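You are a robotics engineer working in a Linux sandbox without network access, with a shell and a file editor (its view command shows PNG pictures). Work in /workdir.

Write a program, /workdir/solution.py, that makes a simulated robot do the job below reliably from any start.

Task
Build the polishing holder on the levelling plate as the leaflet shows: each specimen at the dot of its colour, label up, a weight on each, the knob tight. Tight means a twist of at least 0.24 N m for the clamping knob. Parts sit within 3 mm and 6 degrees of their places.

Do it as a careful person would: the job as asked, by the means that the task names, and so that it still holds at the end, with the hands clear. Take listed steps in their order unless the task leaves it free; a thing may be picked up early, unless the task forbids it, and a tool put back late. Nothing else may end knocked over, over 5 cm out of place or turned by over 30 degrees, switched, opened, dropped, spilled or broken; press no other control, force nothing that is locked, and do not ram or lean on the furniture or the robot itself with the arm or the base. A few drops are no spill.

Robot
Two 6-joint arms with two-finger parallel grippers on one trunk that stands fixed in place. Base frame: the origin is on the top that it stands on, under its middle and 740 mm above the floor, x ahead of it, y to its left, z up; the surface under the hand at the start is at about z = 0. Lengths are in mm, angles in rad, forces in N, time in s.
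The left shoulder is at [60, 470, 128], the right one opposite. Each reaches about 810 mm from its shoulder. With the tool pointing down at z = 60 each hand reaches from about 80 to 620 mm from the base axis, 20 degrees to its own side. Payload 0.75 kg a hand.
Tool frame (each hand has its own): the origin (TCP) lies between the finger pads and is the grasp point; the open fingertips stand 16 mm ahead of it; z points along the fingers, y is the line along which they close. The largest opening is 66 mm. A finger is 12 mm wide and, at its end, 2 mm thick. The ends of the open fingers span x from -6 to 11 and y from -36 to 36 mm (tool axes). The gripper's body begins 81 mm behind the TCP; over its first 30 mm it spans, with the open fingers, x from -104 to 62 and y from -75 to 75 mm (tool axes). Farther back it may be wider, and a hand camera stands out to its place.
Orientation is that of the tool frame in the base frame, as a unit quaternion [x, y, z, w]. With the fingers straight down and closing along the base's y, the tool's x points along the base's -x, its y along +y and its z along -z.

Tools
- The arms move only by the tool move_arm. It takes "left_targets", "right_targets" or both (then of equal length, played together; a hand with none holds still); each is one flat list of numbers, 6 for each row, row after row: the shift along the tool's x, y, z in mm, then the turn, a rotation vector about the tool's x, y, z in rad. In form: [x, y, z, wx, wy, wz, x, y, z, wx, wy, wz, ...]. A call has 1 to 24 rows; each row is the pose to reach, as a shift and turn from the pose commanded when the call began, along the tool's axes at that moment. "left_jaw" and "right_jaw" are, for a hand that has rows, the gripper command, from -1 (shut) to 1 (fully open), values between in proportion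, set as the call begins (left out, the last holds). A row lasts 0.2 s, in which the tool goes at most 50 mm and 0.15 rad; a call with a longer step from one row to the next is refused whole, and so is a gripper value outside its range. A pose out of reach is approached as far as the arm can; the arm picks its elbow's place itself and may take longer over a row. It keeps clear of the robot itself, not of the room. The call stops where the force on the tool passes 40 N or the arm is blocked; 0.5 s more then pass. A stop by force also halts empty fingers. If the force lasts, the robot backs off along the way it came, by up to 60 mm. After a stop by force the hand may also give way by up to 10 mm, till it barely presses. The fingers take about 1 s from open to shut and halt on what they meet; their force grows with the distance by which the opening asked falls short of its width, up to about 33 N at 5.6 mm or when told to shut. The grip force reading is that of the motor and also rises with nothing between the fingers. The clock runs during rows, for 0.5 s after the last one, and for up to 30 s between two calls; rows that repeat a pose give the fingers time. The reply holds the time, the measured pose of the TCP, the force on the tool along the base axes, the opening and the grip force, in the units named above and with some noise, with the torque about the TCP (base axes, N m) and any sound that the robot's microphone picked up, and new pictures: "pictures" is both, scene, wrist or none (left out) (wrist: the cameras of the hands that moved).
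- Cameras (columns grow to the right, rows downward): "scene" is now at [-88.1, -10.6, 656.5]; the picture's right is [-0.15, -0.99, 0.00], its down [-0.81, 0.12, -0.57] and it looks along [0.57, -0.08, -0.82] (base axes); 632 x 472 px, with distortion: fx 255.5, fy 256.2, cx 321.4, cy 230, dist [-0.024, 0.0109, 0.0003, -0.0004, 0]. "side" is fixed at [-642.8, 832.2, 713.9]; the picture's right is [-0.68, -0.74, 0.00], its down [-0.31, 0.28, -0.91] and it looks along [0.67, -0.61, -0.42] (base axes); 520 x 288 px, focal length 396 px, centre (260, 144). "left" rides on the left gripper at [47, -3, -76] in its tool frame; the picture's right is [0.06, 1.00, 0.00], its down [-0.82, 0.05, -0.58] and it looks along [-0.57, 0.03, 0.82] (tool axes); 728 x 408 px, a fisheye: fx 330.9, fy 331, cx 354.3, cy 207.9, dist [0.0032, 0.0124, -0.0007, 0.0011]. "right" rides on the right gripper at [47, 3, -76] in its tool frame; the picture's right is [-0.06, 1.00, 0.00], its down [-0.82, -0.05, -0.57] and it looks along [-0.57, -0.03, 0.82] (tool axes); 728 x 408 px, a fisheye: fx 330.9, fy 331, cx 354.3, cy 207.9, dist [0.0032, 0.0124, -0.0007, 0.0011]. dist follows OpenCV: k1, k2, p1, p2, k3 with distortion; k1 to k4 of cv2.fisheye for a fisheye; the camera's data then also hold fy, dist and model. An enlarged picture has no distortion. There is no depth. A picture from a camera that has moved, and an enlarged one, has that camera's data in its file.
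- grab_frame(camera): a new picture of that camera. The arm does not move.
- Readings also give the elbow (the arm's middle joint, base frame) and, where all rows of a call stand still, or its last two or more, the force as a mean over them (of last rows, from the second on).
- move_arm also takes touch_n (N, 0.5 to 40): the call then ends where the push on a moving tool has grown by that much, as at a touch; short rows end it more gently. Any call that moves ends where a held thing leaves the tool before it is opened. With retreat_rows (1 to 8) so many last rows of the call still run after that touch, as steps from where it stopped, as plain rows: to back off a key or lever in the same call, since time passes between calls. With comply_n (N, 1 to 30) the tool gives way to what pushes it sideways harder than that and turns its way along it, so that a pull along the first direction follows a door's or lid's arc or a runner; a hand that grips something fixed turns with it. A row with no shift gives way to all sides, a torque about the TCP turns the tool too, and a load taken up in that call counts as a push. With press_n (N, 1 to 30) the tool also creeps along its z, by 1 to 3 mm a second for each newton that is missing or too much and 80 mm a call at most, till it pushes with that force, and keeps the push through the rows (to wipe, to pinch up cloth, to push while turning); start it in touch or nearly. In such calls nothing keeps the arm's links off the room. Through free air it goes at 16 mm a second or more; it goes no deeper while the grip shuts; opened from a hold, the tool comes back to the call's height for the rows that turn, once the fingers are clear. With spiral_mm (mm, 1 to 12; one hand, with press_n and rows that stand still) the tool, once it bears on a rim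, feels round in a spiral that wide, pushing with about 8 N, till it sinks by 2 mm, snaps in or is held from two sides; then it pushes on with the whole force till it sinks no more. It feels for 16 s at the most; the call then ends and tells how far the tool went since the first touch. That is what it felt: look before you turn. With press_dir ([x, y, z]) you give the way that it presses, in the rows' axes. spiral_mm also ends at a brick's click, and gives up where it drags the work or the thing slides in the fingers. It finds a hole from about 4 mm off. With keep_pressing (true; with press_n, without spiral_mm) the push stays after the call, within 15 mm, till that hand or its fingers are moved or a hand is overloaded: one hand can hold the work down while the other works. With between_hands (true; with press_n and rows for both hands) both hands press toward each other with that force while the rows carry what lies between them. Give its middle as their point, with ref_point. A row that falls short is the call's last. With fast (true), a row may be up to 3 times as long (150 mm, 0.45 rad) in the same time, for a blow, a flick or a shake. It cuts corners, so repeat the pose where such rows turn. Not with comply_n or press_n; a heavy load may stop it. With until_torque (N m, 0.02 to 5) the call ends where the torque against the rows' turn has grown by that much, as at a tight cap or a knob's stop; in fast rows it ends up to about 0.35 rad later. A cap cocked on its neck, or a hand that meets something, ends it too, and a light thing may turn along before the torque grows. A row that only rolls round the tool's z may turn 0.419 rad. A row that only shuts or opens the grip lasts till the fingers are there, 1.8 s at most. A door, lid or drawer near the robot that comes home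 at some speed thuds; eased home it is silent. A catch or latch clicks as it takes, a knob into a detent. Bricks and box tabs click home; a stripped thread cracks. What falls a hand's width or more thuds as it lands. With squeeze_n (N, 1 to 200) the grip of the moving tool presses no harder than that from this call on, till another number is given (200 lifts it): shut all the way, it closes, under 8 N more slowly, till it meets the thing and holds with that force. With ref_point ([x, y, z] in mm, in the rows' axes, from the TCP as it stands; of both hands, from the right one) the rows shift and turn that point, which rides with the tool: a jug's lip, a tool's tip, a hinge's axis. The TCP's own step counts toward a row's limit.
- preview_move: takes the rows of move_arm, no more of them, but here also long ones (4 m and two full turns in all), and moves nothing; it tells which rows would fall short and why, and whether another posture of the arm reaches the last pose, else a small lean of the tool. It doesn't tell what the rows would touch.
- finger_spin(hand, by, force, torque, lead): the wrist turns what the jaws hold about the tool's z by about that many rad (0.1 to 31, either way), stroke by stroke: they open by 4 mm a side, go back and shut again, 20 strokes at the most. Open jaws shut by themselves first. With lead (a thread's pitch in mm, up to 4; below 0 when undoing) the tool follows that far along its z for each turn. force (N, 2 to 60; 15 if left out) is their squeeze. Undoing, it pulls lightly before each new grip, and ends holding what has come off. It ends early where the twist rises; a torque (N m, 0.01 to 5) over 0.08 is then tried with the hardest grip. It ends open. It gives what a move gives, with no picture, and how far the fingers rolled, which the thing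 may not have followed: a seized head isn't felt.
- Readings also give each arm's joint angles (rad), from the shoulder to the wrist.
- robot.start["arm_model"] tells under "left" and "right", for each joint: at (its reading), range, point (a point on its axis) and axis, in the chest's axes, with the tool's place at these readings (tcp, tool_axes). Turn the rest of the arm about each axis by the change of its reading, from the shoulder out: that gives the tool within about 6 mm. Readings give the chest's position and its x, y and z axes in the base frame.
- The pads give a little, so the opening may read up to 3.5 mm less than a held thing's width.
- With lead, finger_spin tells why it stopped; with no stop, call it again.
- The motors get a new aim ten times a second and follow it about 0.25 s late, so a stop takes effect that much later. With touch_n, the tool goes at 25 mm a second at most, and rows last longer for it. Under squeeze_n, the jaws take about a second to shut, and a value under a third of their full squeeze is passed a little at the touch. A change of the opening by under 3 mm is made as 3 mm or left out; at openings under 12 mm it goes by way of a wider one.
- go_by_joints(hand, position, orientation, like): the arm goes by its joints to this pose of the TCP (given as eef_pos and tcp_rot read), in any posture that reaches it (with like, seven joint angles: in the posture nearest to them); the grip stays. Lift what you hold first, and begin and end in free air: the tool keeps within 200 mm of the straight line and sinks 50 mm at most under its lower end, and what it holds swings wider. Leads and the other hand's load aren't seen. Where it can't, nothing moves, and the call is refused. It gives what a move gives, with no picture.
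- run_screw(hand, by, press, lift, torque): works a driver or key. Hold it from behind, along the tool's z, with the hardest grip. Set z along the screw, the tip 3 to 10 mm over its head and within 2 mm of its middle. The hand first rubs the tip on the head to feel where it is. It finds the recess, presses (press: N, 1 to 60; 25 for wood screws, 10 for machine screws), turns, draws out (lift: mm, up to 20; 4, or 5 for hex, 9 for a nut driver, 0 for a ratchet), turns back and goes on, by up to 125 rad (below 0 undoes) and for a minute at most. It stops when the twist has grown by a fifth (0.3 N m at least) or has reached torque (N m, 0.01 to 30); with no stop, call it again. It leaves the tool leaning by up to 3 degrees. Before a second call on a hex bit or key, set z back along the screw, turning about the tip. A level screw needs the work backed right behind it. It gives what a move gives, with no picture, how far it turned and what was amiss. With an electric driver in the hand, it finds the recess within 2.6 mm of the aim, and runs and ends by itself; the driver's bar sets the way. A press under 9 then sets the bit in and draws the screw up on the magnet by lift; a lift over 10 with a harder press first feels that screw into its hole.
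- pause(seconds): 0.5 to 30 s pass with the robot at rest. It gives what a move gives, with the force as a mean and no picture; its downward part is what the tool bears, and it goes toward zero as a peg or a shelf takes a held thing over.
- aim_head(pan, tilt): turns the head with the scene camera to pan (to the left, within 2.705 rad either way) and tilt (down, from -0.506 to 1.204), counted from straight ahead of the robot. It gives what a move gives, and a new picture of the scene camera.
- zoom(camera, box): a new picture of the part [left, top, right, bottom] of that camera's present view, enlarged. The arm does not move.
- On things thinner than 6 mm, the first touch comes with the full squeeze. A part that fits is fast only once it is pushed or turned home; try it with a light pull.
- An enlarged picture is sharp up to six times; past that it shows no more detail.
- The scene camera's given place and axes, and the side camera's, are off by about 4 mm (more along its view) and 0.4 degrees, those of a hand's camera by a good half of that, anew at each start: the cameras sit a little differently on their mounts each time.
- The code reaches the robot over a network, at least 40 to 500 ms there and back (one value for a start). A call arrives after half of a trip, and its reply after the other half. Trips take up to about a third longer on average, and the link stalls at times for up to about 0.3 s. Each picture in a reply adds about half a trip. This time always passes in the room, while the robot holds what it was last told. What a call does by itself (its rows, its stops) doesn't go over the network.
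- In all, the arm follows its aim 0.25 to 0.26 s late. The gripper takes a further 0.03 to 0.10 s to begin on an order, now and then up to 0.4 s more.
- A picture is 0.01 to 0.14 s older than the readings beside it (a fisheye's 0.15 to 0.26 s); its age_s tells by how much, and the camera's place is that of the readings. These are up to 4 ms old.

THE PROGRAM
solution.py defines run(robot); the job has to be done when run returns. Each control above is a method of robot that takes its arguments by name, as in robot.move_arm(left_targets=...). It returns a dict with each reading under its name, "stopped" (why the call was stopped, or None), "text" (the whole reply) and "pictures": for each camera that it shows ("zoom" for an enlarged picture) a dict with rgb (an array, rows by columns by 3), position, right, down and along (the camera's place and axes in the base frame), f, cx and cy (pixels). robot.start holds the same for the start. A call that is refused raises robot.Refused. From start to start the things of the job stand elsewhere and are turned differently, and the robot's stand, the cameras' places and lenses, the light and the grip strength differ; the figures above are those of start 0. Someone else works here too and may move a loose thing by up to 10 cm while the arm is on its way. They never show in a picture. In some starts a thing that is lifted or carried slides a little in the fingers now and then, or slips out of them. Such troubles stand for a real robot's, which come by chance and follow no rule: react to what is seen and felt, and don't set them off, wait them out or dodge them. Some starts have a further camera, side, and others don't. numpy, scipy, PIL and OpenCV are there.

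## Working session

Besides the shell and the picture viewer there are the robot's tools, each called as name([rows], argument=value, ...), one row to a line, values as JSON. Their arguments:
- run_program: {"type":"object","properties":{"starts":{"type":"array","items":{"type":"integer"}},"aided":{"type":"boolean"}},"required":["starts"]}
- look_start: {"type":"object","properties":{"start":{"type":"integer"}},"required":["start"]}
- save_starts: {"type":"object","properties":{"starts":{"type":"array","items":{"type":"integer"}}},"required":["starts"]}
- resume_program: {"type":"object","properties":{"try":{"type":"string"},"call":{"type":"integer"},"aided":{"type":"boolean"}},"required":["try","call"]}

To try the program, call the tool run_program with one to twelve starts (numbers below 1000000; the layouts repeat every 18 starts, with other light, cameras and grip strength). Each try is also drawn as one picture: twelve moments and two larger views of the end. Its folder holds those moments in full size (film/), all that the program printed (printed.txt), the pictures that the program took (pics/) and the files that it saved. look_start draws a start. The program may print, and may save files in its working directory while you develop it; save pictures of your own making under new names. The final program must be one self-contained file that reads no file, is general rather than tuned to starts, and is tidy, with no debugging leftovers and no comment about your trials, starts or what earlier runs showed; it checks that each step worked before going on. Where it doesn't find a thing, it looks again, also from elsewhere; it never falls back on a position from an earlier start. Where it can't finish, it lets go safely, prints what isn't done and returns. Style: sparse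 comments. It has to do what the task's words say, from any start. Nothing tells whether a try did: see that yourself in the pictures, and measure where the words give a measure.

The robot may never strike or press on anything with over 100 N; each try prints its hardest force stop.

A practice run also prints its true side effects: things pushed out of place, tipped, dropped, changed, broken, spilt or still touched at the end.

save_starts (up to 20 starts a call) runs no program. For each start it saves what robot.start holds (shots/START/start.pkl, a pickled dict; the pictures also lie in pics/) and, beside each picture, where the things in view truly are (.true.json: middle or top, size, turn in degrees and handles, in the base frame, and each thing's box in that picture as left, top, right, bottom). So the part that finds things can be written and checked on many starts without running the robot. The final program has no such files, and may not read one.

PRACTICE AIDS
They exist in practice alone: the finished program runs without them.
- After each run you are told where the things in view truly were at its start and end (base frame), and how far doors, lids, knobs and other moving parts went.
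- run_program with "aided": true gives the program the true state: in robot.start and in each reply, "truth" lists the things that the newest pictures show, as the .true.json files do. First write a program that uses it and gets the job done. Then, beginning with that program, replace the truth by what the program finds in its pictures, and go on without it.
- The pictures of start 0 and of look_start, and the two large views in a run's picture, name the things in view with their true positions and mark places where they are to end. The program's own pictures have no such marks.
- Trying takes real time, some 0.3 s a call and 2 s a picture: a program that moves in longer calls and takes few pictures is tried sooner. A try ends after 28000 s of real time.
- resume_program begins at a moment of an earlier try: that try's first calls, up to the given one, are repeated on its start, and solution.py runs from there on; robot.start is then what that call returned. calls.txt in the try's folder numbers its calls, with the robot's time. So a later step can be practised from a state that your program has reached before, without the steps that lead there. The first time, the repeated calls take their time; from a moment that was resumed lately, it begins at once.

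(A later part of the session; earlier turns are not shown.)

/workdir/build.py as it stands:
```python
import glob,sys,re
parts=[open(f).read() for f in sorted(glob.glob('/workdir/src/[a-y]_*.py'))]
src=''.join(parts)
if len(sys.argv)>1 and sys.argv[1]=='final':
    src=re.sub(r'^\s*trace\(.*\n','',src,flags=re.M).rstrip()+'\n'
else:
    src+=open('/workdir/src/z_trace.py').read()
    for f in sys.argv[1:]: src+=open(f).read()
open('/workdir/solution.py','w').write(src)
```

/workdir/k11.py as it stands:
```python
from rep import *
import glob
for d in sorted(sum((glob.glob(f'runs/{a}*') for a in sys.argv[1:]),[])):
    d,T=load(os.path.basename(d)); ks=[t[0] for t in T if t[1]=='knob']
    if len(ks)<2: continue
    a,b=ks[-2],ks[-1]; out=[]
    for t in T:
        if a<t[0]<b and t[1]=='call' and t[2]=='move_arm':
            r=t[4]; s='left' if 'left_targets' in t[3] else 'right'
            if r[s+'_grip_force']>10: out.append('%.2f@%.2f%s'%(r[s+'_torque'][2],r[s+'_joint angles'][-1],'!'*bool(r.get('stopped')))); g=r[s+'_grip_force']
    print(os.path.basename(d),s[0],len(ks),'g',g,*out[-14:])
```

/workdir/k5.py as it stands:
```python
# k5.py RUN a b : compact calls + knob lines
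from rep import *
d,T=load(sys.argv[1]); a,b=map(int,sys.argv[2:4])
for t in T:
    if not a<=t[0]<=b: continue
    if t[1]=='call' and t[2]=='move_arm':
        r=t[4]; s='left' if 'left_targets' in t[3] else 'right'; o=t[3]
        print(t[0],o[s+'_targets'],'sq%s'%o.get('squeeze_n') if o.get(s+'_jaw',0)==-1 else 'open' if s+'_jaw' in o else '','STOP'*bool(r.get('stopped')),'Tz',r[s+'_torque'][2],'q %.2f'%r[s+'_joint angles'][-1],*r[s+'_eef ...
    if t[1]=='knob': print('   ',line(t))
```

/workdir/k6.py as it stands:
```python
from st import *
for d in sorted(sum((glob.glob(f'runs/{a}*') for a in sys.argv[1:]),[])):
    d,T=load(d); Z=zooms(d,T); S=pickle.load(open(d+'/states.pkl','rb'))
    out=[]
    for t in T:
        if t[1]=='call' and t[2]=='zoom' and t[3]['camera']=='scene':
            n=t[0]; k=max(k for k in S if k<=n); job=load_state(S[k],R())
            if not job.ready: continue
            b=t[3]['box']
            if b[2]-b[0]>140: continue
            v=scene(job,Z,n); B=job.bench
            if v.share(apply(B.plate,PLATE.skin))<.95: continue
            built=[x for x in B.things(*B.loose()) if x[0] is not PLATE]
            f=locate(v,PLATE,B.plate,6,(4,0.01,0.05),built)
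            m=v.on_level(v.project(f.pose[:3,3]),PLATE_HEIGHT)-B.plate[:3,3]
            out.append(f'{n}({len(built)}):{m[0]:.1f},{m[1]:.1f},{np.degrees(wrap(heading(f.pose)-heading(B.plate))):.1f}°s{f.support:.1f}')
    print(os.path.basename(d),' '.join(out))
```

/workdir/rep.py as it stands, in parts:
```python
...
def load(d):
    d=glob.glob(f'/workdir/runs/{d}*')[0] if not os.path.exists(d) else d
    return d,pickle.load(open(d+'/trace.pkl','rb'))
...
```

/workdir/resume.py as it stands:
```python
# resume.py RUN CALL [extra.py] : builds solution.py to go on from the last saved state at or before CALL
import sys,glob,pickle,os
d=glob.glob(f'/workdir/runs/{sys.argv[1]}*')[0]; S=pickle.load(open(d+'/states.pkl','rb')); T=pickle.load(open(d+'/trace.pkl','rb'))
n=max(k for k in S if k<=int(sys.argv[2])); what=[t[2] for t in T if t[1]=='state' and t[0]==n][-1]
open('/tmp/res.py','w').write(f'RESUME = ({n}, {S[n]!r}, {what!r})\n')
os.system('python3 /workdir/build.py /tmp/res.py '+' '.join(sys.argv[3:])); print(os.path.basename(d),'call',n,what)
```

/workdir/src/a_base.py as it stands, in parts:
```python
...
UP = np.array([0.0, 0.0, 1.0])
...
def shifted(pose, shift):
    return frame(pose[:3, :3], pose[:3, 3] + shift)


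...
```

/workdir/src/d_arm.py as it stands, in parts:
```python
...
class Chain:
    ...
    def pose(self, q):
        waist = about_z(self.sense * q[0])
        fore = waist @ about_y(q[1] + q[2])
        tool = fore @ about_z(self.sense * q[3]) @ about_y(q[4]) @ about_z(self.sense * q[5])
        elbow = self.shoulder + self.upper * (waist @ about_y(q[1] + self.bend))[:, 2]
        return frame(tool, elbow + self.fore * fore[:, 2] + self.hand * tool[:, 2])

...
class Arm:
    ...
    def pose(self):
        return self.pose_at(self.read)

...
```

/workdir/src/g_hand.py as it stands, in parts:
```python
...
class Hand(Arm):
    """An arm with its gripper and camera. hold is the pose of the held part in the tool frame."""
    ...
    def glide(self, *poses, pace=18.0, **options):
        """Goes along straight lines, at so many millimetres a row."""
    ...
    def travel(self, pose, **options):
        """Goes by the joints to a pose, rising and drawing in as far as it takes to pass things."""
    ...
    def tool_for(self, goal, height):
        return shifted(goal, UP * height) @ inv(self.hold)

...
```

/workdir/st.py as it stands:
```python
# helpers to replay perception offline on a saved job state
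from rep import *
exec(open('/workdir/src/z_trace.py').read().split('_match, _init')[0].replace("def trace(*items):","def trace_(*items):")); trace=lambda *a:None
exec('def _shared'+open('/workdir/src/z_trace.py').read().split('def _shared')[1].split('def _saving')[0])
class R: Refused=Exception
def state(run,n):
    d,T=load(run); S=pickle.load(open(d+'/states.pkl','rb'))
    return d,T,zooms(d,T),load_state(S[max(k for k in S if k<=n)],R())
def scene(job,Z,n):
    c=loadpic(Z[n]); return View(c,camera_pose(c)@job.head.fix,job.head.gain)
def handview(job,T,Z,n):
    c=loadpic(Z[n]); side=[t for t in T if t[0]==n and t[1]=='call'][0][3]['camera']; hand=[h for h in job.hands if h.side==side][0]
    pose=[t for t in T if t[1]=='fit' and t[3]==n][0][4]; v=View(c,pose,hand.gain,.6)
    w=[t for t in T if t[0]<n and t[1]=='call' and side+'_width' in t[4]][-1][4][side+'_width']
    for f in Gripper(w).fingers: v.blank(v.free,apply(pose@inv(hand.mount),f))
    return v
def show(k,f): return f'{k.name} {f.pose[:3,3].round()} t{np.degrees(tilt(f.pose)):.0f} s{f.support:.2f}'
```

```bash
cd /workdir; export OMP_NUM_THREADS=1; python3 rep.py 033_start213 trouble plate plan | cut -c1-150; python3 k6.py 033_start213; python3 rep.py 033_start198 trouble | cut -c1-150;  python3 rep.py 033_start214 trouble | cut -c1-150; python3 k11.py 033
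```

```text
35 PLAN specimen disc left lean 0/0.0 cost 0.2/0.0 final True
37 PLAN specimen disc left lean 0/0.0 cost 0.2/0.0 final True
59 PLAN green specimen right lean 0/0.0 cost 0.1/0.1 final True
61 PLAN green specimen right lean 0/0.0 cost 0.0/0.0 final True
83 PLAN black specimen right lean 12/0.0 cost 0.4/0.2 final True
85 PLAN black specimen right lean 12/0.0 cost 0.4/0.2 final True
104 PLAN yellow specimen right lean 0/0.0 cost 0.4/0.1 final True
106 PLAN yellow specimen right lean 0/0.0 cost 0.3/0.0 final True
127 PLAN red specimen right lean 12/0.0 cost 0.6/0.3 final True
129 PLAN red specimen right lean 12/0.0 cost 0.5/0.1 final True
131 PLAN red specimen right lean 12/0.0 cost 0.4/0.1 final True
151 PLAN blue specimen right lean 0/0.0 cost 0.2/0.2 final True
153 PLAN blue specimen right lean 0/0.0 cost 0.1/0.0 final True
155 PLAN blue specimen right lean 0/0.0 cost 0.0/0.0 final True
174 PLAN white specimen right lean 0/0.0 cost 0.1/0.1 final True
176 PLAN white specimen right lean 0/0.0 cost 0.0/0.0 final True
197 PLAN spacer ring left lean 0/0.0 cost 0.3/0.1 final True
199 PLAN spacer ring left lean 0/0.0 cost 0.2/0.0 final True
222 PLAN guide disc left lean 0/0.0 cost 0.2/0.0 final True
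224 PLAN guide disc left lean 0/0.0 cost 0.2/0.0 final True
246 PLAN clamping knob left lean 0/0.0 cost 0.1/0.1 final True
248 PLAN clamping knob left lean 0/0.0 cost 0.1/0.0 final True
348 TROUBLE Failed('the holder is not where it was')
354 plate [array([22.54, 29.4 ,  0.  ]), np.float64(0.21886443959327528)]
385 PLAN load weight right lean 136/0.0 cost 10.3/1.2 final False
389 PLAN load weight right lean 136/0.0 cost 10.2/1.2 final False
401 PLAN load weight right lean 44/0.0 cost 2.7/1.5 final True
403 PLAN load weight right lean 44/0.0 cost 2.5/1.3 final True
419 PLAN load weight right lean 52/0.0 cost 2.8/1.2 final True
421 PLAN load weight right lean 36/0.0 cost 3.3/2.4 final True
446 PLAN load weight right lean 0/0.0 cost 0.1/0.1 final True
448 PLAN load weight right lean 0/0.0 cost 0.0/0.0 final True
450 PLAN load weight right lean 0/0.0 cost 0.0/0.0 final True
467 PLAN load weight right lean 12/0.0 cost 0.2/0.1 final True
469 PLAN load weight right lean 12/0.0 cost 0.2/0.1 final True
487 PLAN load weight right lean 24/0.0 cost 0.9/0.4 final True
489 PLAN load weight right lean 24/0.0 cost 0.9/0.4 final True
506 PLAN load weight right lean 24/0.0 cost 1.1/0.5 final True
508 PLAN load weight right lean 24/0.0 cost 0.9/0.4 final True
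510 PLAN load weight right lean 24/0.0 cost 0.9/0.4 final True
033_start213 59(1):-0.1,0.0,0.0°s0.7 197(7):-0.1,0.0,-0.0°s0.7 222(8):-0.1,0.0,-0.0°s0.7 246(9):-0.1,0.0,-0.0°s0.6 354(10):-8.8,-1.0,0.7°s0.1 531(16):-0.0,0.2,-0.0°s0.6
45 TROUBLE Failed('the right arm stopped: stopped in row 5 (right hand): the force on the tool passed its limit at 40 N (the readings are from after t
67 TROUBLE Failed('the fingers missed the green specimen')
033_start198 r 11 g 27.9 -0.03@-2.60 0.25@-2.60 0.31@-2.56 0.35@-2.53 0.40@-2.51 0.45@-2.49 0.44@-2.48 0.44@-2.46 0.54@-2.44
033_start199 r 10 g 29.0 0.01@-2.60 0.26@-2.59 0.33@-2.56 0.33@-2.54 0.38@-2.51 0.46@-2.49
033_start200 r 10 g 25.8 -0.01@-2.61 0.26@-2.59 0.31@-2.56 0.36@-2.54 0.37@-2.52 0.42@-2.50 0.46@-2.49
033_start201 r 10 g 32.9 0.01@-2.59 0.20@-2.59 0.34@-2.55 0.35@-2.53 0.36@-2.51 0.44@-2.50
033_start203 r 12 g 32.6 0.22@-2.57 0.15@-2.53 0.10@-2.48 0.17@-2.44 0.19@-2.42 0.26@-2.38 0.33@-2.35 0.34@-2.32 0.36@-2.30 0.38@-2.28 0.38@-2.26 0.41@-2.24 0.43@-2.23 0.47@-2.21
033_start205 l 11 g 33.4 -0.08@2.60 0.28@2.59 0.29@2.56 0.36@2.53 0.40@2.50 0.44@2.49 0.46@2.47 0.48@2.45
033_start206 l 10 g 33.0 0.02@2.60 0.08@2.57 0.15@2.54 0.28@2.51 0.28@2.48 0.35@2.45 0.37@2.43 0.40@2.41 0.43@2.40
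033_start208 r 10 g 33.1 0.00@-2.60 0.23@-2.59 0.32@-2.56 0.37@-2.53 0.38@-2.51 0.45@-2.50
033_start210 r 10 g 31.0 -0.02@-2.61 0.26@-2.60 0.32@-2.57 0.37@-2.54 0.39@-2.53 0.46@-2.51
033_start211 r 10 g 25.9 0.41@-2.48 0.42@-2.46 0.42@-2.44 0.33@-2.41 0.36@-2.39 0.31@-2.36 0.28@-2.33 0.12@-2.28 0.20@-2.24 0.16@-2.20 0.24@-2.17 0.30@-2.15 0.39@-2.12 0.44@-2.11
033_start213 l 12 g 20.1 -0.07@2.50 0.28@2.49 0.32@2.47 0.38@2.44 0.40@2.42 0.37@2.40 0.46@2.38
033_start214 r 10 g 27.8 0.00@-2.60 0.27@-2.58 0.30@-2.56 0.36@-2.54 0.38@-2.51 0.42@-2.50 0.48@-2.48
```

```bash
cd /workdir; export OMP_NUM_THREADS=1; python3 k5.py 033_start213 255 352 | cut -c1-120;  python3 rep.py 033_start213 255 352 sight | cut -c1-60; python3 rep.py 033_start198 28 52 follow sight take plan travel trouble| cut -c1-170; python3 k5.py 033_start198 30 52
```

```text
256 4   Tz 0.01 q 0.09 272.6 -13.2 117.0 w 33.0 g 20.4
258 2   Tz -0.01 q 0.09 270.5 -14.0 116.2 w 33.0 g 20.2
259 2   Tz -0.01 q 0.09 270.4 -13.7 116.1 w 33.0 g 20.4
260 11   Tz 0.01 q 0.09 270.2 -13.2 107.1 w 33.0 g 20.2
261 6   Tz 0.01 q 0.09 270.2 -13.2 107.0 w 33.0 g 19.4
262 6   Tz -0.06 q 0.09 270.2 -13.3 107.0 w 33.0 g 20.4
263 1 open  Tz 0.02 q 0.09 271.2 -14.9 103.6 w 40.0 g 0.0
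264 8   Tz -0.01 q 0.09 271.5 -14.7 147.5 w 40.0 g 0.1
266 19   Tz 0.01 q 0.00 287.3 468.7 302.1 w 40.0 g 0.0
267 18 open  Tz 0.0 q 1.11 272.8 -12.1 138.4 w 44.5 g 0.1
268 11   Tz -0.01 q -2.59 274.2 -9.5 138.4 w 44.5 g 0.0
270 4   Tz 0.0 q -2.59 273.1 -10.5 128.3 w 44.5 g 0.1
    knob [ 0.4 -0.1  8.6] s0.79 tw 0.00
272 5   Tz -0.03 q -2.59 272.1 -11.3 106.3 w 44.5 g 0.1
273 1 sq4  Tz -0.03 q -2.58 270.2 -11.6 103.9 w 32.2 g 4.0
274 24   Tz 0.03 q 1.18 271.5 -11.1 103.0 w 32.3 g 3.9
275 10   Tz 0.03 q 2.59 271.4 -10.9 102.6 w 32.3 g 4.5
276 1 open  Tz -0.01 q 2.59 271.4 -11.1 102.7 w 44.3 g 0.1
277 14   Tz -0.01 q -2.58 271.3 -11.1 101.8 w 44.3 g 0.2
    knob [ 0.5 -0.1  7.3] s0.80 tw -0.01
279 3   Tz 0.04 q -2.58 271.0 -10.2 106.2 w 44.3 g 0.0
280 1 sq4  Tz -0.02 q -2.58 272.1 -10.8 107.5 w 32.3 g 4.6
281 24   Tz 0.06 q 1.18 270.3 -11.1 108.3 w 32.2 g 4.1
282 10   Tz 0.08 q 2.59 271.1 -9.9 108.6 w 32.2 g 4.6
283 1 open  Tz 0.02 q 2.59 271.0 -10.2 108.7 w 44.2 g 0.1
284 14   Tz 0.0 q -2.59 271.6 -9.5 110.1 w 44.2 g 0.1
    knob [ 0.5 -0.   6.4] s0.79 tw 0.00
286 4   Tz -0.01 q -2.59 271.3 -10.9 104.8 w 44.2 g 0.1
287 1 sq4  Tz 0.0 q -2.59 270.7 -11.4 102.2 w 33.1 g 4.3
288 24   Tz 0.04 q 1.18 271.1 -11.0 100.4 w 32.2 g 3.4
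289 10   Tz 0.07 q 2.59 271.3 -11.2 100.2 w 32.3 g 3.7
290 1 open  Tz 0.01 q 2.59 271.3 -11.4 100.3 w 44.2 g 0.1
291 14   Tz 0.0 q -2.59 271.1 -12.4 100.2 w 44.2 g 0.0
    knob [ 0.5 -0.   5.3] s0.81 tw 0.00
293 3   Tz 0.01 q -2.59 271.8 -9.8 105.4 w 44.2 g 0.0
294 1 sq4  Tz 0.01 q -2.59 273.0 -10.4 105.9 w 32.5 g 5.2
295 24   Tz 0.05 q 1.18 270.3 -10.8 106.8 w 32.2 g 4.6
296 10   Tz 0.02 q 2.59 271.0 -9.9 107.0 w 32.2 g 4.3
297 1 open  Tz 0.02 q 2.60 271.1 -9.8 107.3 w 44.2 g 0.0
298 14   Tz 0.02 q -2.59 271.6 -9.4 108.6 w 44.2 g 0.0
    knob [ 0.5 -0.   4.4] s0.80 tw 0.02
300 4   Tz -0.03 q -2.59 270.9 -11.2 101.2 w 44.2 g 0.1
301 3   Tz 0.0 q -2.59 272.1 -9.7 106.5 w 44.2 g 0.1
302 3   Tz -0.02 q -2.59 271.4 -10.1 103.6 w 44.2 g 0.1
303 1 sq4  Tz 0.02 q -2.59 271.9 -10.8 103.7 w 32.8 g 3.5
304 24   Tz 0.05 q 1.17 271.1 -10.9 101.8 w 32.2 g 4.1
305 10   Tz 0.05 q 2.59 271.4 -10.7 101.8 w 32.2 g 2.9
306 1 open  Tz 0.03 q 2.60 271.1 -11.4 101.8 w 44.2 g 0.1
307 14   Tz -0.05 q -2.60 270.9 -11.5 101.9 w 44.2 g 0.1
    knob [ 0.5 -0.   3.3] s0.79 tw -0.05
309 1 sq4  Tz -0.01 q -2.60 270.5 -11.5 101.9 w 33.0 g 7.7
310 24   Tz 0.01 q 1.17 271.0 -11.0 102.2 w 32.5 g 2.7
311 10   Tz 0.04 q 2.59 271.2 -10.7 102.4 w 32.3 g 3.1
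312 1 open  Tz 0.02 q 2.60 271.1 -11.0 102.4 w 44.5 g 0.0
313 14   Tz -0.03 q -2.59 271.1 -11.3 102.4 w 44.5 g 0.0
    knob [ 0.5 -0.   2.3] s0.77 tw -0.03
315 1 sq4  Tz 0.02 q -2.60 270.7 -11.4 102.3 w 33.0 g 4.5
316 24   Tz 0.02 q 1.18 270.5 -11.1 102.3 w 32.3 g 3.5
317 10   Tz 0.03 q 2.59 271.3 -11.2 102.5 w 32.2 g 2.1
318 1 open  Tz 0.0 q 2.60 271.0 -11.9 102.5 w 44.2 g 0.0
319 15   Tz -0.02 q -2.59 270.8 -12.1 102.5 w 44.2 g 0.1
    knob [ 0.4 -0.1  1.3] s0.77 tw -0.02
321 3   Tz 0.03 q -2.59 271.6 -11.4 99.5 w 44.2 g 0.0
322 1 sq4  Tz 0.01 q -2.59 271.2 -11.2 97.4 w 33.0 g 5.4
323 24   Tz 0.06 q 1.17 270.9 -11.1 96.6 w 32.2 g 2.9
324 10  STOP Tz 0.05 q 2.22 266.2 -2.7 98.2 w 31.5 g 2.5
325 1 open  Tz 0.02 q 2.21 266.5 -2.5 97.9 w 43.8 g 0.0
326 14   Tz 0.0 q -2.60 267.1 -6.8 96.6 w 44.2 g 0.5
    knob [0.5 0.  1.2] s0.80 tw -0.00
328 4   Tz -0.05 q -2.61 270.5 -9.2 109.4 w 43.8 g 0.1
329 4   Tz -0.02 q -2.60 271.6 -10.7 99.6 w 43.8 g 0.1
330 1 sq200  Tz 0.01 q -2.60 271.4 -10.9 98.5 w 31.7 g 20.0
331 2   Tz 0.03 q -2.56 271.4 -10.9 98.5 w 31.7 g 20.3
332 2   Tz 0.05 q -2.53 271.4 -10.9 98.5 w 31.7 g 20.2
333 2   Tz 0.04 q -2.49 271.4 -10.9 98.5 w 31.7 g 19.9
334 2   Tz 0.1 q -2.45 271.4 -11.0 98.5 w 31.7 g 19.8
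335 2   Tz 0.04 q -2.41 271.4 -11.0 98.4 w 31.7 g 19.8
336 2   Tz 0.04 q -2.37 271.4 -11.0 98.4 w 31.7 g 20.0
337 2   Tz 0.07 q -2.33 271.4 -11.0 98.4 w 31.7 g 19.9
338 2   Tz 0.05 q -2.29 271.4 -11.0 98.4 w 31.7 g 20.2
339 2   Tz 0.08 q -2.25 271.4 -11.0 98.4 w 31.7 g 19.8
340 2   Tz 0.06 q -2.21 271.4 -11.0 98.4 w 31.7 g 20.2
341 2   Tz 0.07 q -2.17 271.4 -11.0 98.4 w 31.7 g 19.7
342 2   Tz 0.04 q -2.13 271.4 -11.0 98.4 w 31.7 g 20.2
343 1 sq4  Tz 0.08 q -2.13 271.4 -11.0 98.3 w 32.2 g 5.8
344 24   Tz 0.13 q 1.65 260.8 -5.6 95.5 w 28.8 g 3.3
345 7  STOP Tz 0.03 q 2.07 257.0 0.4 95.5 w 30.1 g 1.8
346 1 open  Tz 0.02 q 2.06 257.5 0.6 95.4 w 43.5 g 0.1
347 13   Tz -0.44 q -2.55 306.6 -25.2 99.6 w 41.0 g 0.1
349 11   Tz -0.01 q -2.55 307.6 -25.9 168.8 w 43.5 g 0.1
351 24   Tz 0.01 q -0.54 344.5 -408.6 296.3 w 43.5 g 0.1
352 8   Tz 0.02 q -0.02 288.7 -469.8 301.3 w 43.5 g 0.0
255 sight [-0.4 0.1 1.9][-0.2 0.1 -0.1] s0.73 hold [ 0.2 -0.
257 sight [-0.3 -0.1 0.2][-0. 0. 0.] s0.76 hold [ 0.2 -0.  1
265 sight [ 0.3 0. -0.4][-0.  0. -0.1] s0.66 hold [ 0.2 -0. 
269 sight [-0.2 -0.3 0.6][ 0.1 0.2 -0.3] s0.72 hold [ 1.7 -0
271 sight [-0.1 0.2 -0.1][ 0.1 0.2 -0. ] s0.74 hold [ 1.7 -0
278 sight [-0.  0.  0.1][-0.  0.1 0.1] s0.74 hold [ 1.7 -0.1
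285 sight [ 0.1 -0.1 -0.1][ 0. -0. 0.] s0.74 hold [ 1.7 -0.1
292 sight [ 0.4 0.2 -0.1][ 0. -0. -0.] s0.75 hold [ 1.7 -0.1
299 sight [-0.3 0.1 0. ][ 0. 0. -0.] s0.75 hold [ 1.7 -0.1 1
308 sight [-0.1 -0.3 0.2][-0.1 0.  0.1] s0.74 hold [ 1.7 -0.
314 sight [ 0.3 0.1 -0.2][ 0.  0. -0.1] s0.76 hold [ 1.7 -0.
320 sight [0. 0.2 0.1][ 0.1 0. -0. ] s0.75 hold [ 1.7 -0.1 1
327 sight [-0.1 -0.2 -0.1][-0.1 0.  0.2] s0.75 hold [ 1.7 -0
28 follow [-0.5 -0.3 -5.7][1. 0.3 0.3]
29 travel left room 56 h0
30 follow [ 1.  0.1 -1.1][ 0.1 -0. -0.3]
31 travel left room 31 h0
32 follow [ 0.2 1.3 -0.4][0. 0.2 0.1]
33 travel left room 31 h0
34 follow [-0.5 -1. -1.4][0. 0. 0.4]
35 PLAN specimen disc right lean 12/0.0 cost 0.6/0.4 final True
35 travel left room 30 h0
36 follow [-3.6 0.4 3.6][-0.1 -1.1 -0.3]
36 travel right room 25 h0
37 follow [ 3.4 -3.1 -7.6][-1.  0.4 -0.3]
38 PLAN specimen disc right lean 12/0.0 cost 0.5/0.3 final True
39 follow [-0.3 -0.4 -3.2][-0.2 0.  0.1]
41 follow [0.1 0.8 1. ][ 0. -0.1 -0.2]
42 follow [-0.2 0.4 -0.4][ 0. -0.2 0.2]
42 take [-0.2  0.3  0.5]
44 follow [ -1.1 -1.7 -11.8][-1.4 0.5 0.1]
44 travel right room 0 h130
45 TROUBLE Failed('the right arm stopped: stopped in row 5 (right hand): the force on the tool passed its limit at 40 N (the readings are from after the stop); the comman
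46 follow [-3.2 4.3 14.2][ 1.7 -0.7 0.3]
47 travel right room 77 h0
49 travel right room 57 h0
50 follow [-4.1 0.1 6.3][ 0.1 -1.8 -0.1]
30 10 open  Tz 0.01 q -1.01 301.2 -30.0 125.7 w 50.2 g 0.0
32 17 open  Tz -0.03 q 1.06 178.7 -83.5 119.3 w 39.9 g 0.0
34 10 open  Tz 0.04 q 0.05 231.1 -47.4 98.7 w 33.8 g 0.0
36 20   Tz -0.02 q 0.00 295.8 474.9 302.3 w 33.8 g 0.0
37 21 open  Tz -0.02 q 0.02 247.7 84.3 98.9 w 42.2 g 0.1
39 5   Tz 0.03 q 0.02 248.3 95.2 62.9 w 42.2 g 0.1
41 6   Tz 0.02 q 0.03 250.3 101.3 44.7 w 42.2 g 0.2
42 3   Tz 0.0 q 0.02 250.1 101.1 42.3 w 42.2 g 0.0
43 1 sq200  Tz 0.06 q 0.02 249.7 100.7 41.4 w 31.2 g 28.5
44 8   Tz 0.01 q 0.02 248.8 99.0 78.8 w 31.2 g 28.4
45 10  STOP Tz -0.02 q -0.01 255.0 76.9 91.6 w 31.2 g 27.7
46 10   Tz -0.07 q -0.01 251.6 80.7 176.0 w 30.8 g 27.8
48 21  STOP Tz 0.0 q -0.01 249.6 71.9 144.6 w 30.8 g 27.6
50 21   Tz 0.0 q 0.01 296.7 -460.8 305.7 w 30.8 g 28.1
```

```bash
cd /workdir; export OMP_NUM_THREADS=1; cat > k14.py <<'E'
from rep import *
d,T=load(sys.argv[1]); a,b=map(int,sys.argv[2:4])
for t in T:
    if a<=t[0]<=b and t[1]=='call' and t[2] in('move_arm','go_by_joints'):
        r=t[4]; s='left' if 'left_targets' in t[3] or t[3].get('hand')=='left' else 'right'
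        print(t[0],t[2][:4],s[0],t[3].get(s+'_targets'),*r[s+'_eef_pos'],'F',*r[s+'_wrist_force'],'q',*r[s+'_joint angles'],(r.get('stopped') or '')[:60])
E
python3 k14.py 033_start198 37 75; python3 rep.py 033_start198 44 90 plan trouble sight lined lower travel| cut -c1-150; for r in 033_start199 033_start208; do python3 rep.py $r 30 45 plan; python3 k14.py $r 40 50; done
```

```text
37 move r 21 247.7 84.3 98.9 F -3.7 -10.4 -0.6 q 1.234 0.714 0.0 0.932 0.03 1.271 0.019 
39 move r 5 248.3 95.2 62.9 F -0.8 -2.1 2.9 q 1.241 0.773 0.0 0.946 0.03 1.187 0.023 
41 move r 6 250.3 101.3 44.7 F -3.8 -8.8 1.2 q 1.241 0.813 0.0 0.932 0.028 1.155 0.031 
42 move r 3 250.1 101.1 42.3 F 2.4 7.5 1.4 q 1.241 0.815 0.0 0.939 0.028 1.147 0.024 
43 move r 1 249.7 100.7 41.4 F 0.7 2.0 0.2 q 1.241 0.813 0.0 0.942 0.03 1.145 0.024 
44 move r 8 248.8 99.0 78.8 F 0.9 2.8 -7.3 q 1.241 0.805 0.0 0.831 0.031 1.292 0.024 
45 move r 10 255.0 76.9 91.6 F -4.3 -9.3 -3.3 q 1.215 0.784 0.0 0.819 0.04 1.405 -0.01 stopped in row 5 (right hand): the force on the tool passed 
46 move r 10 251.6 80.7 176.0 F -5.2 -13.6 -8.4 q 1.223 0.841 0.0 0.428 0.038 1.705 -0.007 
47 go_b r None 251.7 80.8 178.6 F -3.0 -7.3 -7.0 q 1.223 0.841 0.0 0.419 0.038 1.71 -0.007 
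48 move r 21 249.6 71.9 144.6 F -3.7 -8.7 -5.4 q 1.22 0.792 0.0 0.621 0.04 1.616 -0.007 stopped in row 3 (right hand): the force on the tool passed 
49 go_b r None 248.7 72.3 146.5 F -0.7 0.4 -5.6 q 1.222 0.792 0.0 0.616 0.038 1.62 -0.007 
50 move r 21 296.7 -460.8 305.7 F 5.4 0.7 0.7 q 0.007 -0.412 0.0 1.717 0.038 1.773 0.005 
67 move r 22 342.2 78.5 66.3 F -7.4 -16.1 -4.4 q 1.11 0.939 0.0 0.616 -0.045 1.389 0.407 
69 move r 5 345.4 80.9 50.1 F -7.5 -15.5 -4.6 q 1.098 1.018 0.0 0.513 -0.012 1.44 0.417 
70 move r 18 345.0 82.5 40.5 F 1.6 4.0 -2.2 q 1.096 1.004 0.0 0.572 -0.007 1.381 0.424 
71 move r 1 345.7 83.8 48.7 F -4.3 -8.3 -1.4 q 1.096 1.002 0.0 0.552 -0.007 1.395 0.424 
72 move r 8 345.6 83.3 95.6 F 1.2 2.4 0.2 q 1.096 1.059 0.0 0.281 -0.005 1.6 0.417 
73 move r 6 323.5 63.8 97.8 F 6.3 13.2 -0.1 q 1.164 0.634 0.0 1.115 -0.18 1.018 0.543 
75 move r 5 339.6 78.2 68.3 F 0.7 1.7 1.9 q 1.143 0.71 0.0 1.087 -0.169 0.925 0.51 
44 travel right room 0 h130
45 TROUBLE Failed('the right arm stopped: stopped in row 5 (right hand): the force on the tool passed its limit at 40 N (the readings are from after t
47 travel right room 77 h0
49 travel right room 57 h0
66 travel right room 6 h0
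70 lower -2 [-0.5  1.7  3.3]
72 PLAN specimen disc right lean 24/0.0 cost 1.0/0.4 final True
72 travel right room 13 h0
74 PLAN specimen disc right lean 24/0.0 cost 1.0/0.4 final True
80 travel right room 4 h160
83 sight [-0.2 -0.6 -1.1][ 0.1 -0.1 0.4] s0.76 hold [ 6.9 -0.2 16.6] ax [-0.4   0.   -0.92]
86 sight [ 0.3 -0. -0.2][ 0. -0.2 0. ] s0.72 hold [ 6.9 -0.2 16.6] ax [-0.4   0.   -0.92]
35 PLAN specimen disc right lean 12/0.0 cost 0.8/0.5 final True
38 PLAN specimen disc right lean 12/0.0 cost 0.7/0.5 final True
41 move r 7 258.7 93.2 41.2 F -1.2 -5.9 1.8 q 1.234 0.838 0.0 0.89 -0.01 1.222 0.047 
42 move r 3 258.3 91.8 36.0 F -0.6 -3.0 5.5 q 1.236 0.841 0.0 0.901 -0.014 1.215 0.045 
43 move r 1 257.8 92.0 36.1 F -3.5 -11.9 2.5 q 1.236 0.841 0.0 0.901 -0.012 1.215 0.042 
44 move r 8 258.1 91.0 73.5 F 0.3 1.7 -8.5 q 1.236 0.841 0.0 0.771 -0.012 1.368 0.042 
45 move r 10 275.0 -114.7 136.8 F 5.4 8.0 -2.9 q 1.011 0.103 0.0 1.765 0.038 1.082 -0.204 
48 move r 6 273.8 -112.2 112.6 F -0.6 1.5 -0.2 q 1.016 0.143 0.0 1.794 0.04 1.028 -0.197 
35 PLAN specimen disc right lean 12/0.0 cost 0.7/0.4 final True
38 PLAN specimen disc right lean 12/0.0 cost 0.6/0.4 final True
41 move r 7 256.0 87.5 39.3 F -4.0 -11.6 0.1 q 1.218 0.824 0.0 0.922 0.044 1.222 0.056 
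42 move r 1 256.1 87.9 39.3 F -2.8 -11.6 2.1 q 1.218 0.826 0.0 0.92 0.044 1.222 0.058 
43 move r 8 255.7 87.2 76.0 F 2.7 5.0 -7.6 q 1.218 0.82 0.0 0.805 0.047 1.361 0.058 
44 move r 12 270.2 -119.6 136.3 F 1.4 2.6 -0.6 q 0.988 0.087 0.0 1.785 0.096 1.086 -0.192 
47 move r 6 270.7 -113.7 118.0 F -0.3 0.0 -0.2 q 0.997 0.129 0.0 1.794 0.098 1.047 -0.192 
50 move r 2 271.2 -114.0 115.9 F -1.4 -0.9 -2.1 q 0.997 0.134 0.0 1.794 0.094 1.045 -0.183 
```

```bash
cd /workdir; export OMP_NUM_THREADS=1; cat > k15.py <<'E'
from rep import *
for d in sorted(sum((glob.glob(f'runs/{a}*') for a in sys.argv[1:]),[])):
    d,T=load(d); ks=[t[0] for t in T if t[1]=='knob']
    if len(ks)<2: continue
    out=[]; S=np.zeros(2); p0=None
    for t in T:
        if not ks[0]<t[0]<=ks[-1]: continue
        if t[1]=='sight': S+=t[2][:2]
        if t[1]=='call' and t[2]=='move_arm':
            r=t[4]; s='left' if 'left_targets' in t[3] else 'right'; j=t[3].get(s+'_jaw'); p=np.array(r[s+'_eef_pos'])
            if j==-1 and p0 is None: p0=last; st=''
            if r.get('stopped') and p0 is not None: st='T' if 'torque' in r['stopped'] else 'L'
            if j is not None and j>-1 and p0 is not None: out.append('%.0f/%+.0f%s'%(norm((last-p0)[:2]),(last-p0)[2],st)); p0=None
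            last=p
        elif p0 is None and t[1]=='call': 
            r=t[4]
    print(os.path.basename(d),'sum sights',S.round(1),*out)
E
sed -i 's/out=\[\]; S=/last=np.zeros(3); out=[]; S=/' k15.py; python3 k15.py 023 024 033
```

```text
023_start36 sum sights [0.1 0.2] 1/-2 1/-1 2/-1 1/-1 0/-1 1/-0 0/-1 1/-0T
023_start37 sum sights [ 0.2 -0.1] 1/-0 1/-0 1/-0 0/-1 0/-1 0/-1 0/-1 2/-0T
023_start45 sum sights [-1.3  0.2] 0/-0 1/-1 0/-1 0/-1 1/-1 2/-1 1/-1 0/-1T
023_start48 sum sights [-0.2  1.6] 1/-1 2/+0 1/-1 1/-0 2/+0 1/-1 1/-1 0/+0T
023_start50 sum sights [-0.4 -0.5] 1/-0 1/-0 1/-1 1/-1 1/-1 1/-1 1/-1 2/-1T
023_start52 sum sights [ 0.1 -0.1] 1/-1 0/-0 0/-1 0/-0 1/-2 0/-1 1/-3 2/+0T
023_start53 sum sights [ 0.1 -1.1] 1/-1 0/+0 0/-1 1/-1 1/-1 1/-1 1/-0 2/+0T
023_start64 sum sights [0.1 0.6] 1/-0 0/-1 1/-0 1/-1 1/-1 0/-1 0/-1 1/+0T
024_start101 sum sights [-0.1  0.3] 1/-1 0/-0 0/-1 1/-1 1/+0 0/-2 1/+0 2/-2T
024_start104 sum sights [-0.6  0.7] 2/-1 0/-1 0/-1 1/-1 2/-1 1/-1 1/-1 4/+0T
024_start107 sum sights [0.2 0.1] 1/-0 0/-1 1/-1 1/-1 1/-1 1/-1 1/-1 0/-1T
024_start110 sum sights [0.2 0.2] 1/-1 0/-0 1/-1 0/-0 0/-2 1/-1 1/-0 1/-1T
024_start118 sum sights [0.8 0.1] 2/-1 1/-1 1/-1 1/-1 1/-1 1/-1 0/-1 1/-0T
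024_start120 sum sights [-0.1 -0. ] 0/-2 0/-0 1/-1 1/-1 1/-2 2/+1 1/-1 2/-0T
024_start121 sum sights [ 0.  -0.9] 1/-1 0/-1 1/-1 1/-2 1/-1 0/-2 1/-1 2/-1T
024_start123 sum sights [0.3 0.1] 0/-1 1/-0 0/-1 1/-1 0/-1 0/-1 0/-0 2/-1T
024_start127 sum sights [-0.9  1.9] 1/-1 1/-1 1/-1 0/-1 1/-1 1/-1 3/-0 0/+0T
024_start130 sum sights [-3.5  5.1] 1/-0 0/-1 1/-1 7/-1 0/-1 0/-1 0/-1 2/-1T
024_start133 sum sights [-0.2  0.5] 0/-1 1/-1 1/-1 1/-1 0/-1 0/-1 0/-2 1/+0T
033_start198 sum sights [0.7 0.5] 1/+3 1/+2 0/-3 1/+2 1/-2 0/+0 0/-1 17/+5 4/+0L 1/-0
033_start199 sum sights [0.3 0.5] 0/-3 1/-1 1/-0 2/+0 2/-1 2/-0 1/-0 1/-0T 0/-0
033_start200 sum sights [0.  0.4] 1/-2 1/+1 1/-1 2/+1 1/-1 1/+1 1/+2 1/-2T 1/-1
033_start201 sum sights [0.2 0.7] 1/-2 1/+4 2/-3 1/+2 1/-2 1/+2 1/-2 1/+2T 0/-0
033_start203 sum sights [ 0.2 -0. ] 1/-4L 1/-2 1/+2 0/-3 1/+2 1/+6 1/+1 1/-2 9/-2L 1/+4L 1/+1
033_start205 sum sights [0.2 0.5] 1/+4 1/-3 1/+1 1/-2 1/-2 1/-0 1/-1 1/-1T 1/+0T 1/-2
033_start206 sum sights [ 0.1 -0.2] 0/-4 1/+3 1/-3 1/+3 0/-2 1/+2 1/-3 1/+2T 1/-0
033_start208 sum sights [ 0.6 -0.1] 1/-3 0/-2 1/+1 1/-2 2/+2 1/-3 2/+2 2/-1T 2/-2
033_start210 sum sights [0.5 0. ] 1/-5 1/-2 1/-1 1/-1 1/-1 0/+0 1/+2 0/-1T 0/+0
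033_start211 sum sights [ 0.3 -0. ] 1/-4 0/+4 0/+2 0/-1 0/+0 1/+2 1/-1 1/-0T 1/-0
033_start213 sum sights [ 0.6 -0.8] 1/-4 0/+2 0/-5 1/+2 1/-2 1/+0 0/+0 10/-1T 18/-4T 14/-2T 1/-1
033_start214 sum sights [0.3 0.2] 0/-2 1/-2 1/+2 1/-2 1/-2 1/-1 0/-1 3/+1L 0/-0
```

```bash
cd /workdir; export OMP_NUM_THREADS=1; cat > x5.py <<'E'

_eased = eased
SLOW = [1.0]
def eased(path, effort):
    return _eased(path, np.array(effort) * SLOW[0])
def _exp(self, goal):
    start = self.pose
    for slow in (1, 1, 0.8, 0.8, 1.4, 1.4, 2, 2, 1, 0.8):
        SLOW[0] = slow
        try:
            self.travel(self.tool_for(goal, self.part.kind.hover)); out = "ok"
        except Failed as f:
            out = str(f)[23:45]
        print(slow, out, self.pose[:3, 3].round(), self.read.round(2))
        SLOW[0] = 2.5
        for k in range(2):
            try:
                self.travel(shifted(start, UP * -10)); self.glide(start, pace=9); break
            except Failed as f:
                print("  back", str(f)[23:45], self.pose[:3, 3].round())
    raise SystemExit
Hand.build_in = _exp
E
python3 resume.py 033_start198 36 x5.py; python3 k5.py 024_start130 304 345 | cut -c1-120
```

```text
033_start198 call 35 step
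305 19   Tz -0.02 q 0.07 291.0 464.4 307.3 w 40.0 g 0.1
306 18 open  Tz 0.03 q 1.16 273.0 -15.7 131.7 w 44.4 g 0.0
307 11   Tz -0.04 q -2.59 273.1 -12.7 130.4 w 44.4 g 0.1
    knob [0.7 0.5 8.8] s0.75 tw -0.04
309 6   Tz -0.01 q -2.59 270.4 -13.4 107.3 w 44.4 g 0.2
310 1 sqNone  Tz 0.01 q -2.59 270.4 -13.6 107.4 w 32.9 g 32.9
311 24   Tz 0.05 q 0.24 271.2 -13.6 107.3 w 32.9 g 32.8
312 21   Tz 0.05 q 2.59 271.1 -14.0 106.8 w 32.9 g 33.4
313 1 open  Tz 0.05 q 2.60 270.2 -13.8 107.0 w 43.7 g 0.1
314 14   Tz 0.0 q -2.59 270.5 -14.3 107.1 w 43.7 g 0.0
    knob [0.6 0.5 7.5] s0.81 tw -0.00
316 1 sqNone  Tz 0.04 q -2.59 270.9 -13.8 107.2 w 31.8 g 32.9
317 24   Tz 0.04 q 0.23 271.3 -13.7 106.7 w 31.8 g 33.1
318 21   Tz 0.06 q 2.59 270.7 -14.2 106.2 w 31.8 g 32.7
319 1 open  Tz 0.0 q 2.60 270.2 -13.7 108.1 w 43.7 g 0.0
320 14   Tz 0.02 q -2.59 269.8 -13.3 108.2 w 43.7 g 0.1
    knob [0.7 0.5 6.5] s0.77 tw 0.02
322 3   Tz 0.0 q -2.59 270.5 -13.5 101.6 w 43.7 g 0.1
323 3   Tz 0.01 q -2.59 271.2 -14.3 103.6 w 43.7 g 0.0
324 3   Tz -0.01 q -2.59 271.2 -14.3 103.9 w 43.7 g 0.1
325 3   Tz -0.03 q -2.60 270.9 -14.1 106.3 w 43.7 g 0.1
326 1 sqNone  Tz -0.02 q -2.60 270.4 -14.4 106.5 w 31.8 g 33.2
327 24   Tz 0.04 q 0.23 271.1 -13.6 105.9 w 31.4 g 33.0
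328 21   Tz 0.05 q 2.59 271.1 -14.7 105.7 w 31.4 g 32.5
329 1 open  Tz 0.04 q 2.60 270.2 -14.4 105.7 w 43.7 g 0.0
330 14   Tz 0.01 q -2.59 270.3 -14.9 107.4 w 43.7 g 0.1
    knob [0.7 0.5 5.6] s0.80 tw 0.00
332 3   Tz 0.01 q -2.59 272.0 -11.7 104.9 w 43.7 g 0.0
333 3   Tz -0.01 q -2.58 270.3 -15.4 104.3 w 43.7 g 0.0
334 1 sqNone  Tz 0.03 q -2.59 268.5 -15.4 104.1 w 32.6 g 33.3
335 24   Tz 0.04 q 0.24 276.0 -16.7 103.9 w 32.6 g 32.9
336 21   Tz 0.05 q 2.60 274.8 -21.1 103.6 w 32.2 g 33.2
337 1 open  Tz 0.04 q 2.60 269.8 -18.0 103.7 w 44.4 g 0.0
338 15   Tz -0.03 q -2.60 270.0 -16.2 106.2 w 44.4 g 0.1
    knob [0.4 0.5 4.5] s0.81 tw -0.03
340 4   Tz -0.01 q -2.61 274.6 -19.0 104.3 w 44.4 g 0.0
341 1 sqNone  Tz -0.04 q -2.61 274.3 -18.9 104.3 w 32.9 g 33.3
342 24   Tz 0.06 q 0.22 274.6 -18.6 103.8 w 32.9 g 33.3
343 21   Tz 0.07 q 2.59 274.7 -19.0 103.6 w 32.9 g 33.6
344 1 open  Tz -0.02 q 2.60 274.7 -19.7 103.6 w 43.7 g 0.1
345 15   Tz 0.01 q -2.59 274.3 -19.8 104.3 w 43.7 g 0.0
```

resume_program(try="033_start198", call=35)

```text
start 198: the program ran to its end; ended at 180 s after 46 calls; force stops 3, the hardest at 40 N; side effects: ph disc is still touched; picture: runs/034_start198/film.png
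truly, at the start (base frame, mm): specimen disc middle [253.0, 95.0, 20.0], turned -90.0 degrees; guide disc middle [476.0, 194.0, 19.0], turned -10.0 degrees; spacer ring middle [187.0, 243.0, 14.0], turned 102.0 degrees; green specimen middle [241.0, -344.0, 20.0], turned -94.0 degrees; load weight middle [320.0, -270.0, 32.0], turned -90.0 degrees; black specimen middle [66.0, -125.0, 12.0], turned -125.0 degrees; load weight middle [320.0, -340.0, 32.0], turned -90.0 degrees; yellow specimen middle [94.0, -267.0, 12.0], turned -125.0 degrees; load weight middle [309.0, -462.0, 31.0], turned -19.0 degrees; red specimen middle [229.0, -463.0, 20.0], turned 69.0 degrees; load weight middle [369.0, -244.0, 32.0], turned 12.0 degrees; blue specimen middle [175.0, -323.0, 20.0], turned -101.0 degrees; load weight middle [380.0, -340.0, 32.0], turned -90.0 degrees; white specimen middle [258.0, -270.0, 20.0], turned -90.0 degrees; load weight middle [348.0, -408.0, 31.0], turned -169.0 degrees; clamping knob middle [291.0, 262.0, 17.0], turned 83.0 degrees
truly, at the end (base frame, mm): specimen disc middle [254.0, 93.0, 58.0], turned -88.0 degrees; guide disc middle [476.0, 194.0, 19.0], turned -10.0 degrees; spacer ring middle [187.0, 243.0, 14.0], turned 102.0 degrees; green specimen middle [241.0, -344.0, 20.0], turned -94.0 degrees; load weight middle [320.0, -270.0, 32.0], turned -90.0 degrees; black specimen middle [66.0, -125.0, 12.0], turned -125.0 degrees; load weight middle [320.0, -340.0, 32.0], turned -90.0 degrees; yellow specimen middle [94.0, -267.0, 12.0], turned -125.0 degrees; load weight middle [309.0, -462.0, 31.0], turned -19.0 degrees; red specimen middle [229.0, -463.0, 20.0], turned 69.0 degrees; load weight middle [369.0, -244.0, 32.0], turned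 12.0 degrees; blue specimen middle [175.0, -323.0, 20.0], turned -101.0 degrees; load weight middle [380.0, -340.0, 32.0], turned -90.0 degrees; white specimen middle [258.0, -270.0, 20.0], turned -90.0 degrees; load weight middle [348.0, -408.0, 31.0], turned -169.0 degrees; clamping knob middle [291.0, 262.0, 17.0], turned 83.0 degrees
1 ok [ 275. -113.  137.] [ 1.02  0.09  1.78  0.08  1.03 -0.22]
1 ok [ 271. -112.  136.] [ 1.02  0.09  1.79  0.09  1.03 -0.22]
0.8 ok [ 272. -114.  134.] [ 1.02  0.09  1.79  0.09  1.03 -0.23]
0.8 stopped in row 6 (righ [271.  57.  95.] [ 1.19  0.74  0.88  0.05  1.38 -0.03]
1.4 ok [ 271. -113.  140.] [ 1.02  0.07  1.79  0.09  1.03 -0.22]
1.4 stopped in row 6 (righ [262.  62.  83.] [ 1.21  0.77  0.85  0.04  1.4  -0.02]
2 ok [ 272. -111.  139.] [ 1.02  0.09  1.77  0.09  1.04 -0.22]
2 ok [ 271. -116.  132.] [ 1.02  0.08  1.8   0.09  1.03 -0.23]
1 stopped in row 6 (righ [263.  68.  88.] [ 1.22  0.79  0.81  0.03  1.42 -0.01]
0.8 ok [ 271. -114.  139.] [ 1.02  0.08  1.79  0.09  1.03 -0.22]
  self.move(part)
    ~~~~~~~~~^^^^^^
  File "solution.py", line 1740, in move
    hand.build_in(goal)
    ~~~~~~~~~~~~~^^^^^^
  File "solution.py", line 1989, in _exp
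    raise SystemExit
SystemExit
```

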